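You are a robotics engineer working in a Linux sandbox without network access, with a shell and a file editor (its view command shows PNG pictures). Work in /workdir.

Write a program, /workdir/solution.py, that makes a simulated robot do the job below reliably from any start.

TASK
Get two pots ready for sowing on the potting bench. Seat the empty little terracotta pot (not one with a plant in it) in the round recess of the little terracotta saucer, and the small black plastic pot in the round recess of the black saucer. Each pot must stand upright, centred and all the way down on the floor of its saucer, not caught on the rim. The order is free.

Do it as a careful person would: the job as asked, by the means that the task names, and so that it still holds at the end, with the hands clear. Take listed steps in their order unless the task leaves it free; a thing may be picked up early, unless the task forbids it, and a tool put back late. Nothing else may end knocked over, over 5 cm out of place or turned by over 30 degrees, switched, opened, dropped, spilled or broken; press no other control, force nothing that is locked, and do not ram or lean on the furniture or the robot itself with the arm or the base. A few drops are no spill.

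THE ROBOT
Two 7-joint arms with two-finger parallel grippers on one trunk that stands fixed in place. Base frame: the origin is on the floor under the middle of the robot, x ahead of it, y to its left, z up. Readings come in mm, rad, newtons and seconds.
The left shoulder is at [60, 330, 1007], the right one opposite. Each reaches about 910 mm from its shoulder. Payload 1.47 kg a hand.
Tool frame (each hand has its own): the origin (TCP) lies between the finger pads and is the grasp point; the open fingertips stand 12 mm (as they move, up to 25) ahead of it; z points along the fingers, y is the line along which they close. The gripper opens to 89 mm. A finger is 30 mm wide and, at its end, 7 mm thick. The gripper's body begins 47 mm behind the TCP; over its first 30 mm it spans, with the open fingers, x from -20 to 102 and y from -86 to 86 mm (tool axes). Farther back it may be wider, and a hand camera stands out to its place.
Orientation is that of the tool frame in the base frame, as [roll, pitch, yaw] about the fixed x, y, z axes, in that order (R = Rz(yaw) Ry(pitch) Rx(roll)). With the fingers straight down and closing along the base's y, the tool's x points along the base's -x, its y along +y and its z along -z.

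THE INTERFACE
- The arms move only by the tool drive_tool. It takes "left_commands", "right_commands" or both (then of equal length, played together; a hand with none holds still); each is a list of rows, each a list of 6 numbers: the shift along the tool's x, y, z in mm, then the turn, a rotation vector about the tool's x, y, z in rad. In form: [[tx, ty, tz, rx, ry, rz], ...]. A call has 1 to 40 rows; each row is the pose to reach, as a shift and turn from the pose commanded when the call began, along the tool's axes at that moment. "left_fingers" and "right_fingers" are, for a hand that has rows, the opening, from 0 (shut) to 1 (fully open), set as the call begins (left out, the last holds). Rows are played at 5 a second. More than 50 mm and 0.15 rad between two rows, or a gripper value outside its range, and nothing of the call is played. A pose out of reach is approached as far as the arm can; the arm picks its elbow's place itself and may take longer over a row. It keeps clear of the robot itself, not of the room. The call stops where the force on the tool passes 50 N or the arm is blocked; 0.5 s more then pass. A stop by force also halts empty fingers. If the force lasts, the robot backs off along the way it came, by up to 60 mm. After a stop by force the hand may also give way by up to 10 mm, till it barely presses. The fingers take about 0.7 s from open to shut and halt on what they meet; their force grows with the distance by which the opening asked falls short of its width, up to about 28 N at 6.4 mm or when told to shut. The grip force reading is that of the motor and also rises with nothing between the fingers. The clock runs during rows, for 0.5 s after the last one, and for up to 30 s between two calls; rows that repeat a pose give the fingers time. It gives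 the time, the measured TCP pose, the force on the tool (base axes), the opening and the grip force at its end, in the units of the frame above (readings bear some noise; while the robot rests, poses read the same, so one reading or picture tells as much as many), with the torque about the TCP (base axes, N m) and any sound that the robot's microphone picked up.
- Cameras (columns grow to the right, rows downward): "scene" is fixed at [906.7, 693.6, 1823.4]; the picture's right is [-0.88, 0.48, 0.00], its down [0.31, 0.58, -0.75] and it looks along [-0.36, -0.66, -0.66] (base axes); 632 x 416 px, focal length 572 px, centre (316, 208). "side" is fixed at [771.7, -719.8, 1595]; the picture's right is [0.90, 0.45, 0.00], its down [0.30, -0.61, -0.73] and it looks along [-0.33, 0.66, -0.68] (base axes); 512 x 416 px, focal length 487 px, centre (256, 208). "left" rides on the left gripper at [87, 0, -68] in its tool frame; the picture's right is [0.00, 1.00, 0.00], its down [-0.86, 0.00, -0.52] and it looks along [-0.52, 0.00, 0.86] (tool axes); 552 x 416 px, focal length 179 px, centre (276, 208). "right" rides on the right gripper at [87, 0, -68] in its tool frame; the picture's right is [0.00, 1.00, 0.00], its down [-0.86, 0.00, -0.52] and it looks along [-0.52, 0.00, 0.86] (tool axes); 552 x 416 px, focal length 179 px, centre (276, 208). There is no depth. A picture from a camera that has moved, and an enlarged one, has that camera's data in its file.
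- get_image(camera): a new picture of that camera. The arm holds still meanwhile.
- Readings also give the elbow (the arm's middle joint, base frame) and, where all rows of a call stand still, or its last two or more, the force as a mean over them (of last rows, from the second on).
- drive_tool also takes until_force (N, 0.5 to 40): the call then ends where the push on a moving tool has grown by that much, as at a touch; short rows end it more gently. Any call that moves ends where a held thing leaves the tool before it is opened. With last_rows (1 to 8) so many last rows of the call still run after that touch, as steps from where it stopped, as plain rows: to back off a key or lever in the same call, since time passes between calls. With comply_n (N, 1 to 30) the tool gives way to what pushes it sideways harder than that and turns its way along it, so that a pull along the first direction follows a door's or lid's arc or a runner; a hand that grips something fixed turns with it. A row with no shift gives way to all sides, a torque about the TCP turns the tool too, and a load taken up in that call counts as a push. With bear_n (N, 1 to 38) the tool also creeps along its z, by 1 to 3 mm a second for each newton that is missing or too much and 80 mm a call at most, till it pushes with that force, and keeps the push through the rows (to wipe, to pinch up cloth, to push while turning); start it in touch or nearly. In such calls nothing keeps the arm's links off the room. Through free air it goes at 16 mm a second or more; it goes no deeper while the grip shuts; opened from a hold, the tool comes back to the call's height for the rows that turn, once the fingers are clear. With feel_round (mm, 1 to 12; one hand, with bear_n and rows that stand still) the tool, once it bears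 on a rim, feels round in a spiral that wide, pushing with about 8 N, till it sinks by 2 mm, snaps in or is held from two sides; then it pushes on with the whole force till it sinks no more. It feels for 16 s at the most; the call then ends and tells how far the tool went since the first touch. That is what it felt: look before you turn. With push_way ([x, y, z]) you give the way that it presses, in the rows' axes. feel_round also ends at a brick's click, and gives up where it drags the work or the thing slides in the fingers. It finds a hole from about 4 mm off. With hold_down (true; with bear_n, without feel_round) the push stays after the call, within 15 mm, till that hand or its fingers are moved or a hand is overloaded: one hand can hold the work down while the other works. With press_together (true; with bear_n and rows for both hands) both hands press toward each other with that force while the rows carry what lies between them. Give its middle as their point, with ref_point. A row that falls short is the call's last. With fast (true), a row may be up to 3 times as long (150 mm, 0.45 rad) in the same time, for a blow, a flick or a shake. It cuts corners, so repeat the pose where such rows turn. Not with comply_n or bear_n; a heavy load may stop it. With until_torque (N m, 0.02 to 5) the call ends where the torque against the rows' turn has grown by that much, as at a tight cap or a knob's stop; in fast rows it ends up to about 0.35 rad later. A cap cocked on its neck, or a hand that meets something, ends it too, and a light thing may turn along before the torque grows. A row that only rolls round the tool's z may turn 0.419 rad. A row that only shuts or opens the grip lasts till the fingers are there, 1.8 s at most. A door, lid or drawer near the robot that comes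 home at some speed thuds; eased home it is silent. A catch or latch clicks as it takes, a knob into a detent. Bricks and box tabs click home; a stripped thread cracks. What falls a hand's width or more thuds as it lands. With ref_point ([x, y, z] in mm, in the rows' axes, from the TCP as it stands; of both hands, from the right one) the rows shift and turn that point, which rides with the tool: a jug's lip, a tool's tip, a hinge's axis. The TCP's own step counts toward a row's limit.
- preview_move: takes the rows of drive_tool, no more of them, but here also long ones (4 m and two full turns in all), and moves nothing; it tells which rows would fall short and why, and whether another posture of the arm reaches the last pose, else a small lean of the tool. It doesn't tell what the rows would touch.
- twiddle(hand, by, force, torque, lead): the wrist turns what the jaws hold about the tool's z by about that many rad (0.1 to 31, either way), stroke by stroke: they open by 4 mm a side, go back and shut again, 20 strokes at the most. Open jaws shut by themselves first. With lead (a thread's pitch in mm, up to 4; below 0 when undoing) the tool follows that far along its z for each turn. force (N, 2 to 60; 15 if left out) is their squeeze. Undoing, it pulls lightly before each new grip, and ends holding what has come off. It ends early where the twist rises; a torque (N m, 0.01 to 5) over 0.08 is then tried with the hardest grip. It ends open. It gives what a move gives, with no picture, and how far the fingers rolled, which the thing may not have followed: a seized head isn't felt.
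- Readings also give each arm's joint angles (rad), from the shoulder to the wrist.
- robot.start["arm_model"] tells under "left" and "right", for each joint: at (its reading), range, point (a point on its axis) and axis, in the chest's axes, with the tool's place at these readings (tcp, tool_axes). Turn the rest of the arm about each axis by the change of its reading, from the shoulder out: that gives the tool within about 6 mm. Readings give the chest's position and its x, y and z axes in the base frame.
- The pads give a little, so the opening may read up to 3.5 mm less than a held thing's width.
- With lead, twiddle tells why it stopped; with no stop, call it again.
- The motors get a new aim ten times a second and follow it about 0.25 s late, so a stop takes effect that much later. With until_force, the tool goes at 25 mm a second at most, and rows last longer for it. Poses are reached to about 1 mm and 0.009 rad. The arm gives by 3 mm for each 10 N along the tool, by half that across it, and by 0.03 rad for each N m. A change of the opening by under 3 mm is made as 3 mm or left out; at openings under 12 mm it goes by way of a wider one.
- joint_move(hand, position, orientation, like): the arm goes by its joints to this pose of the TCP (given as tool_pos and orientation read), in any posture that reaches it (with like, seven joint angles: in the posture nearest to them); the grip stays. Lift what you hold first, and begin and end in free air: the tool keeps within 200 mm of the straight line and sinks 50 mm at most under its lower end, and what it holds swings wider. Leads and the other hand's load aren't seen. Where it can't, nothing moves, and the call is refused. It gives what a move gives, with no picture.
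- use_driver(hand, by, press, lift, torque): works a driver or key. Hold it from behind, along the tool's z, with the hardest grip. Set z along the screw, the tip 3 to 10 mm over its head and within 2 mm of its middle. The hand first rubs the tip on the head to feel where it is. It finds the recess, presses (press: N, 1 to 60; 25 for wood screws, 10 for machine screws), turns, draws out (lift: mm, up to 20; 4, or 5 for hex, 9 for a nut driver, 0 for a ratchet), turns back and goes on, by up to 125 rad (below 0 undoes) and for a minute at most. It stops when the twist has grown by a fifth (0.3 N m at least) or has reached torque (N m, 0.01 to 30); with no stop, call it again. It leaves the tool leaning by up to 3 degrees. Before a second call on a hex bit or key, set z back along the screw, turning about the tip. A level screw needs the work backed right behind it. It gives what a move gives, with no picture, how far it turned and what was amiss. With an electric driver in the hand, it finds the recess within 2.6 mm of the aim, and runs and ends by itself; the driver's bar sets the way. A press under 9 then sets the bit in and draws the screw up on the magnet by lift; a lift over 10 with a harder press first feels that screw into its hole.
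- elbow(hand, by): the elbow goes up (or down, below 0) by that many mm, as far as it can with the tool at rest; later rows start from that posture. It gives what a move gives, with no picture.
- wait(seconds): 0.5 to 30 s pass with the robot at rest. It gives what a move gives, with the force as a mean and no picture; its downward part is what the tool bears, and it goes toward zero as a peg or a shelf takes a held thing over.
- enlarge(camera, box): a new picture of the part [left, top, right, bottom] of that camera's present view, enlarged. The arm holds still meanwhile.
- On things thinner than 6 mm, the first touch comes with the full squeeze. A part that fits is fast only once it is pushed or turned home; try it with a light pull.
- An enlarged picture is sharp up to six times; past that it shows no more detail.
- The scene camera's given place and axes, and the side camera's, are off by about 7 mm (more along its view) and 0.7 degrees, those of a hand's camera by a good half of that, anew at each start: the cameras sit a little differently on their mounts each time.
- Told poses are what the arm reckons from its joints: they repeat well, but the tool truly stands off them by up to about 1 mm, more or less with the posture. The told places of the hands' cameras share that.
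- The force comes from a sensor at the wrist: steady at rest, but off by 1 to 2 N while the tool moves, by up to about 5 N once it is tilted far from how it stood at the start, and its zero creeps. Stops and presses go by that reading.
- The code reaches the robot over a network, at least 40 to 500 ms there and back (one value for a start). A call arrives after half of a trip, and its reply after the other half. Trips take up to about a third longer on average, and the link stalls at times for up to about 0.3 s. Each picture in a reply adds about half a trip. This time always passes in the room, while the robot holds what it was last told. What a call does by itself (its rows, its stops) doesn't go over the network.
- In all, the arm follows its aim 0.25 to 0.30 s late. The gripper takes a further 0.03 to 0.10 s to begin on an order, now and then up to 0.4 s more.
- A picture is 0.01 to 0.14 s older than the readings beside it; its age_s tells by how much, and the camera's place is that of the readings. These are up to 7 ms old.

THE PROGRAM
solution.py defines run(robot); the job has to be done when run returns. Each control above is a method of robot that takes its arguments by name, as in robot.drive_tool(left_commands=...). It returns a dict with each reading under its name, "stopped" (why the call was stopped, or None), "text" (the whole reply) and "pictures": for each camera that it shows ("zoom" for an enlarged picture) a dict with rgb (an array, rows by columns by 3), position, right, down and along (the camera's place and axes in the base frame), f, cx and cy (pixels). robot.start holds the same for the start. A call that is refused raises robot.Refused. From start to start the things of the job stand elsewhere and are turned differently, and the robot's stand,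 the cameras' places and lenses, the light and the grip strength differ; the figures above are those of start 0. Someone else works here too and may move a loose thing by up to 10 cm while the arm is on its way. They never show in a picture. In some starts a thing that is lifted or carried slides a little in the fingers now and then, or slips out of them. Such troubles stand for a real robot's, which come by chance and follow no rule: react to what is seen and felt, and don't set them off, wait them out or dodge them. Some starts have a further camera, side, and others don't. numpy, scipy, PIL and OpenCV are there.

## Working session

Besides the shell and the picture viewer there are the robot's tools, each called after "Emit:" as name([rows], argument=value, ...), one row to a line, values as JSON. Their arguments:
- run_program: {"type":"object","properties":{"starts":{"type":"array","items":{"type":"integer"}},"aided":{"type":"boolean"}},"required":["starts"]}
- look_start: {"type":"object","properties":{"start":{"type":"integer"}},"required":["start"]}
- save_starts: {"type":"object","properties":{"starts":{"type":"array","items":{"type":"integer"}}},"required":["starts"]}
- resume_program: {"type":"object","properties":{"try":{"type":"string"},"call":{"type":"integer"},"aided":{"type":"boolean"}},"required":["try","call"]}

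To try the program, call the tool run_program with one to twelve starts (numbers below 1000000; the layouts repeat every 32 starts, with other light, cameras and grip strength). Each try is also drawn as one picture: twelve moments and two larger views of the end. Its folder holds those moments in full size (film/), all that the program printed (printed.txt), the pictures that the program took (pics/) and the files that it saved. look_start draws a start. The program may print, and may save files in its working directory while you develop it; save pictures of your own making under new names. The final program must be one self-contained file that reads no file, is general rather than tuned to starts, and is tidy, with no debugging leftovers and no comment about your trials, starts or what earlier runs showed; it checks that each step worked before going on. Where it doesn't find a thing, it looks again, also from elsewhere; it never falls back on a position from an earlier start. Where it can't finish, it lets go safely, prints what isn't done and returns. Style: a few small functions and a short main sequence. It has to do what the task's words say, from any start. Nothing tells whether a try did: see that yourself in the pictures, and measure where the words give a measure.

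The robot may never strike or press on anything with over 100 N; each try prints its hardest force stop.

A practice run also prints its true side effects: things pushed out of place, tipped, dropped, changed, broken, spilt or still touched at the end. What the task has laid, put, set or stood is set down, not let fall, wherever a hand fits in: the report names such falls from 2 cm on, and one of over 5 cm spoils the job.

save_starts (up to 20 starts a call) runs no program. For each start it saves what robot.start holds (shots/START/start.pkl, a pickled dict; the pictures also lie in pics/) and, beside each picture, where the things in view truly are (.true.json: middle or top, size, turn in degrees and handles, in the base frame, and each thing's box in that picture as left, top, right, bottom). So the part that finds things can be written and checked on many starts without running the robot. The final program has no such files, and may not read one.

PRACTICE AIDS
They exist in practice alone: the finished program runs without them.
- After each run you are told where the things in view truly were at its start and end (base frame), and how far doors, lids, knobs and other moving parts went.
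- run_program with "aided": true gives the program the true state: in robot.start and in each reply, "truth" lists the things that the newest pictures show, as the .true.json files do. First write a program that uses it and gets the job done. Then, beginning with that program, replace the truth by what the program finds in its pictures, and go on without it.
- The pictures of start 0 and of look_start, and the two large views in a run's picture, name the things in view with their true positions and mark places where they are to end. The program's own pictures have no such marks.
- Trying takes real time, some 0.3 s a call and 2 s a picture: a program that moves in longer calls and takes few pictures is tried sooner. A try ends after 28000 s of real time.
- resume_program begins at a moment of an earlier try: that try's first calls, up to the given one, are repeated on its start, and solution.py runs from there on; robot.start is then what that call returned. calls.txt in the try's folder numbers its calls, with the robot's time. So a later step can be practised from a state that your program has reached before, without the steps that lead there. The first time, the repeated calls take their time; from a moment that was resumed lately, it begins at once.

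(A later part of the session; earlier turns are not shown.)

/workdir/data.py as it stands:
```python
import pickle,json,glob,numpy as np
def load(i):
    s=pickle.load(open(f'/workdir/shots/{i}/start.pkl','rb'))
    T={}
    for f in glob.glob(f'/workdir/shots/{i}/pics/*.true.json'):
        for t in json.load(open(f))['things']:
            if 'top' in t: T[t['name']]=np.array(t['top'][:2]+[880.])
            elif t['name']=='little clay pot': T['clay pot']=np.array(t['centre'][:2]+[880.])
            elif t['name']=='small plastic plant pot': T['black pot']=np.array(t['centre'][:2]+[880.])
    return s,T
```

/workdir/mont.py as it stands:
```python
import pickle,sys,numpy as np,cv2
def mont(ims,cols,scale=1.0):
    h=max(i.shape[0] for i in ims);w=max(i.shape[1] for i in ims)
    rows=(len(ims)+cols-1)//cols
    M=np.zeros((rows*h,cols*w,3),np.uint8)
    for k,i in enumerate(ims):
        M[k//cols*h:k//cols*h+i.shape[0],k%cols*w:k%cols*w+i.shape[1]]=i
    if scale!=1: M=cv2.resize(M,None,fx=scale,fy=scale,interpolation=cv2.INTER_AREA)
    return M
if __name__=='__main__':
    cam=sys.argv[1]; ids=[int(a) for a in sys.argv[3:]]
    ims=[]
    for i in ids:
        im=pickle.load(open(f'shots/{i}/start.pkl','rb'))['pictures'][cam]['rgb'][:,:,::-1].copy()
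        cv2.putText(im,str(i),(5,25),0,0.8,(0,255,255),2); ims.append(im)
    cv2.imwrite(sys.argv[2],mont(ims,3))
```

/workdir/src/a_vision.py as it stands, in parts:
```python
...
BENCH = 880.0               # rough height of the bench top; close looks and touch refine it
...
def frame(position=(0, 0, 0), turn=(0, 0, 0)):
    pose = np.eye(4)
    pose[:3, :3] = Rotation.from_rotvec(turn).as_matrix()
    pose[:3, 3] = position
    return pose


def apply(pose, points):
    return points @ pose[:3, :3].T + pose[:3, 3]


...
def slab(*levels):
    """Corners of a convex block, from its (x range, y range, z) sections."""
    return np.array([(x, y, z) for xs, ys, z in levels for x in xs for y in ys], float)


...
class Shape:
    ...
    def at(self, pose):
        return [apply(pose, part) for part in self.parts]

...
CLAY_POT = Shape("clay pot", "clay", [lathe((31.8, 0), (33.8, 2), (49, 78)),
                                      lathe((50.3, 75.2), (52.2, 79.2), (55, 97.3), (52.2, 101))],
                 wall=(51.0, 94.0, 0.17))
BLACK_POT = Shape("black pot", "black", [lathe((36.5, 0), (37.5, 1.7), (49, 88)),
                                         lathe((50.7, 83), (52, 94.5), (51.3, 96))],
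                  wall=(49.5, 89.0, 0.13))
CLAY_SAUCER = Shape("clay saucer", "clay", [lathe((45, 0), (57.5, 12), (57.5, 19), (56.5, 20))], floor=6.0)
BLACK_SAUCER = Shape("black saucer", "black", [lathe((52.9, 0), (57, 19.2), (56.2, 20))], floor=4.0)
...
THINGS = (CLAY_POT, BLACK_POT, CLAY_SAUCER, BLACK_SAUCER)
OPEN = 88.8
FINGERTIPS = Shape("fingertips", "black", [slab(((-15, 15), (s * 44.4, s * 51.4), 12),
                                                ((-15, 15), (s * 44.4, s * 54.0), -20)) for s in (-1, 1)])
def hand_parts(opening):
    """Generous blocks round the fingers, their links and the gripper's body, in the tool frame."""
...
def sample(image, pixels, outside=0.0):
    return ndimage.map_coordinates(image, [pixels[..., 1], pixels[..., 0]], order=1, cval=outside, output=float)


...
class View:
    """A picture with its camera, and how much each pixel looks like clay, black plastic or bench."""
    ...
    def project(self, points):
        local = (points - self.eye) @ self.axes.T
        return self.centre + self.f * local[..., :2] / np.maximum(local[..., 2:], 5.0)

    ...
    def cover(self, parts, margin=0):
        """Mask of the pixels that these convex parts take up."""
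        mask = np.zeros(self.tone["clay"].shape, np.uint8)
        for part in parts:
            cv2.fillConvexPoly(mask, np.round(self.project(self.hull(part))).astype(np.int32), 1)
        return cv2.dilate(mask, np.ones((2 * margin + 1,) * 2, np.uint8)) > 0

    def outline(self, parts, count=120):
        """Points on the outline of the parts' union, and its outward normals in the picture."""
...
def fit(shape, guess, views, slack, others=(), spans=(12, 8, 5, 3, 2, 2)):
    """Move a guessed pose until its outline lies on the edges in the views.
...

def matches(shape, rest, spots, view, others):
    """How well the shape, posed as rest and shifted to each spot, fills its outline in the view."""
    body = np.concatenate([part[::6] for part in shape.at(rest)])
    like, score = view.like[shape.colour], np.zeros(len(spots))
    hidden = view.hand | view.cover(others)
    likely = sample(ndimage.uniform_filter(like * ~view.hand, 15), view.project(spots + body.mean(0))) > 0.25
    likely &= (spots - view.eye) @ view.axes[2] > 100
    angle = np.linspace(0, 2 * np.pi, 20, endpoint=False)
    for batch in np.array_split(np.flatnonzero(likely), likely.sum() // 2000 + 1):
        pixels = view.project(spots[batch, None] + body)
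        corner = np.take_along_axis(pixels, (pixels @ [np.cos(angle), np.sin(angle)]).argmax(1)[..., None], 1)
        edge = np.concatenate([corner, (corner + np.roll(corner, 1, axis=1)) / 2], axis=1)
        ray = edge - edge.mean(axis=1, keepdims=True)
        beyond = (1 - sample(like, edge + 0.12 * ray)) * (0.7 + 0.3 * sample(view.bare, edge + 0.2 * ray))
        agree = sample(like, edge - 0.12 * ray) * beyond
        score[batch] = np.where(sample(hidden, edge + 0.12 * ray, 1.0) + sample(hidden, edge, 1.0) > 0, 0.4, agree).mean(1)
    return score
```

```bash
cd /workdir; cat > t_fp.py <<'E'
import sys,time; sys.path.insert(0,'src')
from a_vision import *
from data import load
from mont import mont
np.set_printoptions(precision=2,suppress=True,linewidth=200)
X,Y=np.mgrid[150:1050:6,-800:900:6]; spots=np.c_[X.ravel(),Y.ravel(),np.full(X.size,BENCH)]
ims=[]
for i,cam,sh in[(3,'side',CLAY_POT),(7,'scene',CLAY_POT),(1,'scene',CLAY_POT),(6,'scene',CLAY_POT),(11,'side',CLAY_POT),(18,'side',CLAY_POT),(0,'side',CLAY_POT),(17,'scene',CLAY_POT),(12,'scene',CLAY_SAUCER),(7,'side',CLAY_SAUCER),(7,'scene',BLACK_POT),(12,'scene',BLACK_SAUCER)]:
    s,T=load(i); c=s['pictures'][cam]; v=View(c)
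    sc=matches(sh,np.eye(4),spots,v,()); d=norm(spots-T[sh.name],axis=1); j=np.argmax(sc*(d>50))
    im=c['rgb'][:,:,::-1].copy()
    st=[]
    for p in(spots[j],spots[np.argmax(sc*(d<35))]):
        m=v.cover(sh.at(frame(p)))&~cv2.dilate((~v.cover(sh.at(frame(p)))).astype(np.uint8),np.ones((5,5))).astype(bool)
        x=(c['rgb'][m]+10.)/v.wood; r=np.log(x[:,0]/x[:,1]); y=np.log(x[:,1]/x[:,2])
        st+=[np.percentile(r,[10,50,90]),np.percentile(y-.5*r,[10,50,90])]
    print(i,cam,spots[j],*st)
    P,N=v.outline(sh.at(frame(spots[j]))); q=v.project(P); u=q.mean(0).astype(int)
    for a in q[::3]: im[min(int(a[1]),415),min(int(a[0]),im.shape[1]-1)]=(0,255,0)
    im=np.pad(im,((60,60),(60,60),(0,0)))[u[1]:u[1]+120,u[0]:u[0]+120]
    ims.append(cv2.resize(im,None,fx=2,fy=2))
cv2.imwrite('v/a.png',mont(ims,6))
E
python3 t_fp.py
```

```text
3 side [ 678. -350.  880.] [0.27 0.3  0.33] [-0.    0.02  0.05] [0.14 0.28 0.36] [-0.08 -0.01  0.07]
7 scene [ 774. -356.  880.] [0.28 0.3  0.33] [-0.01  0.02  0.05] [0.09 0.23 0.36] [-0.09 -0.04  0.06]
1 scene [720. 238. 880.] [0.25 0.3  0.33] [-0.    0.03  0.05] [0.16 0.29 0.36] [-0.06 -0.02  0.07]
6 scene [ 714. -380.  880.] [0.28 0.33 0.35] [-0.    0.02  0.04] [0.18 0.33 0.41] [-0.07  0.    0.06]
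11 side [ 648. -374.  880.] [0.27 0.3  0.33] [0.   0.03 0.05] [0.16 0.3  0.38] [-0.05  0.02  0.09]
18 side [ 552. -440.  880.] [0.26 0.34 0.37] [-0.01  0.02  0.05] [0.17 0.32 0.42] [-0.08  0.01  0.08]
0 side [ 576. -422.  880.] [0.08 0.3  0.33] [-0.01  0.03  0.06] [0.17 0.31 0.37] [-0.05  0.01  0.08]
17 scene [ 600. -212.  880.] [0.03 0.28 0.31] [-0.    0.02  0.05] [0.13 0.31 0.37] [-0.05  0.01  0.09]
12 scene [726. -74. 880.] [0.04 0.24 0.34] [-0.11 -0.06  0.04] [0.28 0.3  0.33] [-0.    0.02  0.04]
7 side [702. 118. 880.] [0.02 0.23 0.33] [-0.08 -0.05  0.02] [0.28 0.3  0.31] [-0.    0.02  0.04]
7 scene [732. -38. 880.] [-0.18 -0.14 -0.03] [-0.18 -0.12 -0.05] [-0.16 -0.11 -0.04] [-0.18 -0.12 -0.04]
12 scene [ 750. -356.  880.] [-0.14 -0.11 -0.07] [-0.17 -0.13 -0.09] [-0.14 -0.11 -0.05] [-0.2  -0.16 -0.12]
```

View /workdir/v/a.png

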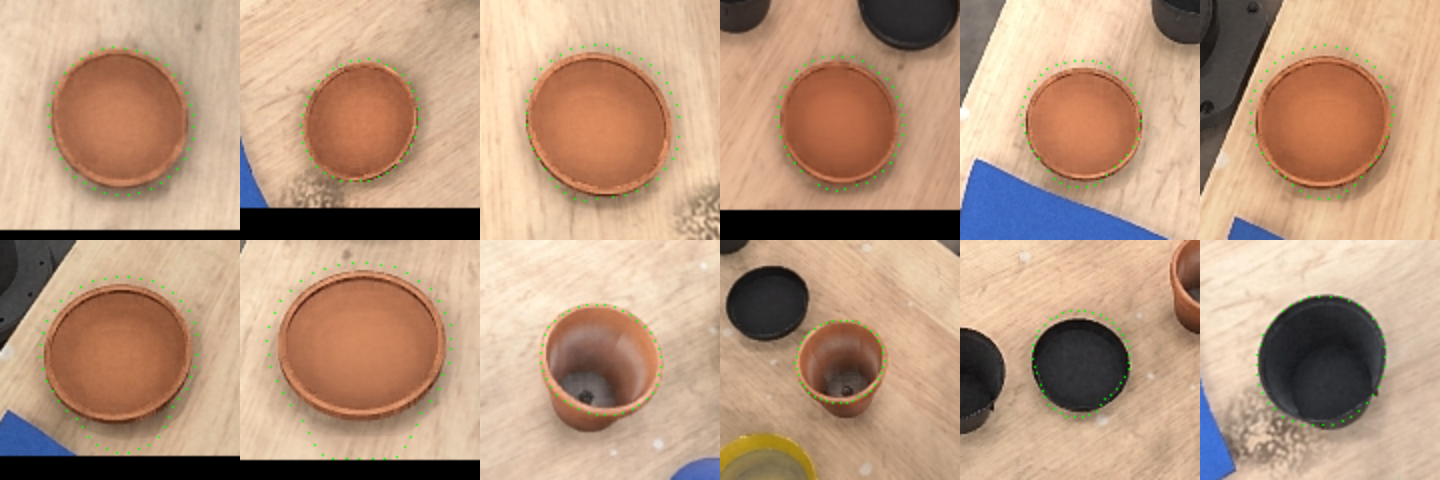

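```bash
cd /workdir; python3 - <<'E'
s=open('src/a_vision.py').read()
i=s.index('def matches(')
s=s[:i]+'''def matches(shape, rest, spots, view, others):
    """How well the shape, posed as rest and shifted to each spot, fills its outline in the view:
    1 is a match, 0 is none, and what the view cannot show counts as UNSURE."""
    body = np.concatenate([part[::6] for part in shape.at(rest)])
    like, hidden = view.like[shape.colour], view.hand | view.cover(others)
    middle = view.project(spots + body.mean(axis=0))
    score = UNSURE * sample(hidden, middle, 1.0)
    likely = sample(ndimage.uniform_filter(like * ~view.hand, 15), middle) > 0.25
    angle = np.linspace(0, 2 * np.pi, 20, endpoint=False)
    for batch in np.array_split(np.flatnonzero(likely), likely.sum() // 2000 + 1):
        pixels = view.project(spots[batch, None] + body)
        corner = np.take_along_axis(pixels, (pixels @ [np.cos(angle), np.sin(angle)]).argmax(1)[..., None], 1)
        edge = np.concatenate([corner, (corner + np.roll(corner, 1, axis=1)) / 2], axis=1)
        ray = edge - edge.mean(axis=1, keepdims=True)
        inner, outer = edge - 0.12 * ray, edge + 0.12 * ray
        agree = sample(like, inner) * (1 - sample(like, outer)) * (0.7 + 0.3 * sample(view.bare, outer + 0.08 * ray))
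        score[batch] = np.where(sample(hidden, outer, 1.0) + sample(hidden, edge, 1.0) > 0, UNSURE, agree).mean(1)
    return score
'''
s=s.replace('UP = np','UNSURE = 0.4\nUP = np')
open('src/a_vision.py','w').write(s)
E
cat > t_search.py <<'E'
import sys,time; sys.path.insert(0,'src')
from a_vision import *
from data import load
np.set_printoptions(precision=1,suppress=True,linewidth=200)
def tool(s,h):
    T=np.eye(4);T[:3,:3]=Rotation.from_euler('xyz',s[h+'_orientation']).as_matrix();T[:3,3]=s[h+'_tool_pos'];return T
X,Y=np.mgrid[150:1050:6,-800:900:6]; spots=np.c_[X.ravel(),Y.ravel(),np.full(X.size,BENCH)]
t0=time.time()
for i in range(22):
    s,T=load(i); out=[]; V={c:View(s['pictures'][c]) for c in('scene','side')}
    for h in('left','right'):
        tl=tool(s,h); v=View(s['pictures'][h],hand=[apply(tl,p) for p in hand_parts(0)[:1]])
        base=[apply(tl,slab(((-30,40),(-120,120),-12),((-30,40),(-120,120),-60)))]
        p,q=fit(FINGERTIPS,tl,[v],(5,5,1e-4),base)
        sh=tl[:3,3]-p[:3,3]; out.append(f'{sh} {q:.2f}'.ljust(24))
        V[h]=View(s['pictures'][h],sh,[apply(tl,p) for p in hand_parts(OPEN)])
    for cams in(['scene','side','left','right'],['scene','left','right']):
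        oth=[]
        for sh in THINGS:
            sc=np.mean([ndimage.maximum_filter(matches(sh,np.eye(4),spots,V[c],oth).reshape(X.shape),5) for c in cams],0).ravel()
            d=norm(spots-T[sh.name],axis=1)
            k=np.argmax(sc*(d<35)); j=np.argmax(sc*(d>50))
            if sh.wall: oth+=sh.at(frame(spots[k]))
            out.append(f"{sc[k]*100:2.0f}/{sc[j]*100:2.0f}")
        out.append('')
    print(f'{i:2}','|'.join(out))
print(time.time()-t0)
E
python3 t_search.py
```

```text
 0 [0. 0. 0.] 0.00         |[0. 0. 0.] 0.00         |94/43|83/42|90/43|76/43||93/46|79/44|86/44|70/44|
 1 [0. 0. 0.] 0.00         |[0. 0. 0.] 0.00         |77/58|79/43|76/42|88/43||73/59|78/44|68/44|84/45|
 2 [0. 0. 0.] 0.00         |[0. 0. 0.] 0.00         |86/46|75/40|88/47|80/45||83/48|70/40|86/50|74/43|
 3 [0. 0. 0.] 0.00         |[0. 0. 0.] 0.00         |82/45|79/46|76/46|78/44||78/42|71/48|71/51|71/41|
 4 [0. 0. 0.] 0.00         |[0. 0. 0.] 0.00         |66/44|73/45|78/49|74/45||58/42|66/46|76/48|67/47|
 5 [0. 0. 0.] 0.00         |[0. 0. 0.] 0.00         |86/43|76/41|81/44|88/40||84/45|69/44|75/44|89/41|
 6 [0. 0. 0.] 0.00         |[0. 0. 0.] 0.00         |76/53|74/44|79/45|81/43||70/52|65/42|72/43|73/45|
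 7 [0. 0. 0.] 0.00         |[0. 0. 0.] 0.00         |69/54|76/45|74/46|69/45||59/60|68/44|67/48|60/47|
 8 [0. 0. 0.] 0.00         |[0. 0. 0.] 0.00         |70/43|72/40|86/43|75/40||64/47|65/51|83/46|67/41|
 9 [0. 0. 0.] 0.00         |[0. 0. 0.] 0.00         |79/41|70/43|78/43|72/46||79/44|60/44|75/44|65/46|
10 [0. 0. 0.] 0.00         |[0. 0. 0.] 0.00         |88/46|78/46|97/45|87/45||88/48|71/47|97/48|83/45|
11 [0. 0. 0.] 0.00         |[0. 0. 0.] 0.00         |87/50|70/40|72/45|71/45||83/42|65/49|64/46|65/45|
12 [0. 0. 0.] 0.00         |[0. 0. 0.] 0.00         |80/44|82/45|93/43|96/46||74/45|79/43|91/46|94/48|
13 [0. 0. 0.] 0.00         |[0. 0. 0.] 0.00         |84/41|79/43|90/45|99/40||80/50|76/43|89/47|100/40|
14 [0. 0. 0.] 0.00         |[0. 0. 0.] 0.00         |88/46|83/47|77/43|95/43||85/48|77/44|71/45|98/45|
15 [0. 0. 0.] 0.00         |[0. 0. 0.] 0.00         |72/42|72/40|78/44|66/45||65/45|67/44|72/45|56/46|
16 [0. 0. 0.] 0.00         |[0. 0. 0.] 0.00         |81/44|65/45|73/46|53/46||78/45|58/43|64/46|50/44|
17 [0. 0. 0.] 0.00         |[0. 0. 0.] 0.00         |90/41|79/43|93/44|88/43||92/43|72/42|94/46|87/46|
18 [0. 0. 0.] 0.00         |[0. 0. 0.] 0.00         |74/40|66/41|86/42|68/45||73/42|62/40|85/47|64/47|
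19 [0. 0. 0.] 0.00         |[0. 0. 0.] 0.00         |76/44|69/42|76/44|67/45||69/40|62/43|69/42|62/46|
20 [0. 0. 0.] 0.00         |[0. 0. 0.] 0.00         |75/42|75/43|77/45|78/44||68/47|68/43|70/44|71/46|
21 [0. 0. 0.] 0.00         |[0. 0. 0.] 0.00         |88/40|78/43|91/46|80/46||85/40|71/46|89/49|73/46|
24.97871446609497
```

```bash
cd /workdir; cat > t_fing.py <<'E'
import sys,time; sys.path.insert(0,'src')
from a_vision import *
import a_vision as A
from data import load
from mont import mont
from scipy.optimize import minimize
np.set_printoptions(precision=1,suppress=True,linewidth=200)
def tool(s,h):
    T=np.eye(4);T[:3,:3]=Rotation.from_euler('xyz',s[h+'_orientation']).as_matrix();T[:3,3]=s[h+'_tool_pos'];return T
D=[]
for i in range(22):
    s,T=load(i)
    for h in('left','right'): D.append((tool(s,h),View(s['pictures'][h]),s['pictures'][h]))
ims=[];S=[]
for k,(tl,v,c) in enumerate(D):
    base=[apply(tl,slab(((-30,-15),(-200,200),0),((-30,-15),(-200,200),-60)))]
    p,q=fit(FINGERTIPS,tl,[v],(5,5,1e-4),base)
    sh=(inv(tl)@p)[:3,3]; S.append(np.r_[sh,q*100])
    if k<12:
        P,N=v.outline(FINGERTIPS.at(p)); im=cv2.resize(c['rgb'][:,:,::-1],None,fx=4,fy=4,interpolation=cv2.INTER_CUBIC)
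        for a in (v.project(P)+.5)*4-.5: cv2.circle(im,tuple(np.round(a).astype(int)),1,(0,255,0),-1)
        ims.append(im[880:1240,500:860])
S=np.array(S);print(S.reshape(11,-1),S.mean(0),S.std(0))
cv2.imwrite('v/a.png',mont(ims[:10],5))
E
python3 t_fing.py
```

```text
[[ -3.3  -2.8  -0.2  77.5   6.6  -1.3  -6.9  96.7  -3.9   3.6  -2.7  93.6  -2.9   0.2   2.7  97. ]
 [  3.5   3.2  -4.6  79.3  -0.1   2.3   5.5  83.4   8.5   2.7 -12.8  98.    3.8  -0.9   2.   92.6]
 [  0.3   0.8  -4.5  71.1   1.9  -1.7  -2.2  92.1   5.7  -1.2  -2.9  89.6   1.   -0.1  -6.   97.3]
 [  0.4   2.    1.2  98.5   2.4   1.2  -4.6  98.3   3.   -0.9  -4.2  95.   11.7   0.2  -5.1  93.5]
 [  2.2  -1.8  -5.   93.1  -0.8   2.    2.9  97.9   5.9  -3.5  -4.6  78.7   3.8  -4.2  -5.   69.9]
 [  2.    0.4  -4.2  93.3  -5.1  -1.2   0.3  99.1   2.1  -1.1  -1.8  97.7  -4.3  -3.8   3.6  91.7]
 [  4.   -0.3 -11.6  95.8  -4.7  -0.9   7.2  95.2   2.3  -0.8  -2.5  96.1  -4.3   0.7   2.1  77.2]
 [ -0.2  -0.7  -3.9  80.2  -2.4   1.3  -3.9  99.1  -4.    1.6   9.   84.3  -1.2  -5.  -11.9  96.2]
 [  0.2  -1.9  -3.3  59.7  -4.7  -0.4   4.1  25.4   3.4   1.6  -3.6  89.7  -1.   -0.6  -8.5  89.4]
 [ -2.2  -2.9  -0.7  82.    1.7   4.4  -7.1  88.9  -0.6  -2.9   3.1  97.1  -5.   -0.9  -0.2  94.8]
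 [  1.4   1.9  -5.5  98.2  -4.2   0.3   3.1  95.4   3.3  -2.4   1.2  83.2  -0.4  -0.    1.3  83.6]] [ 0.6 -0.3 -2.1 88.3] [ 3.8  2.1  4.8 13.2]
```

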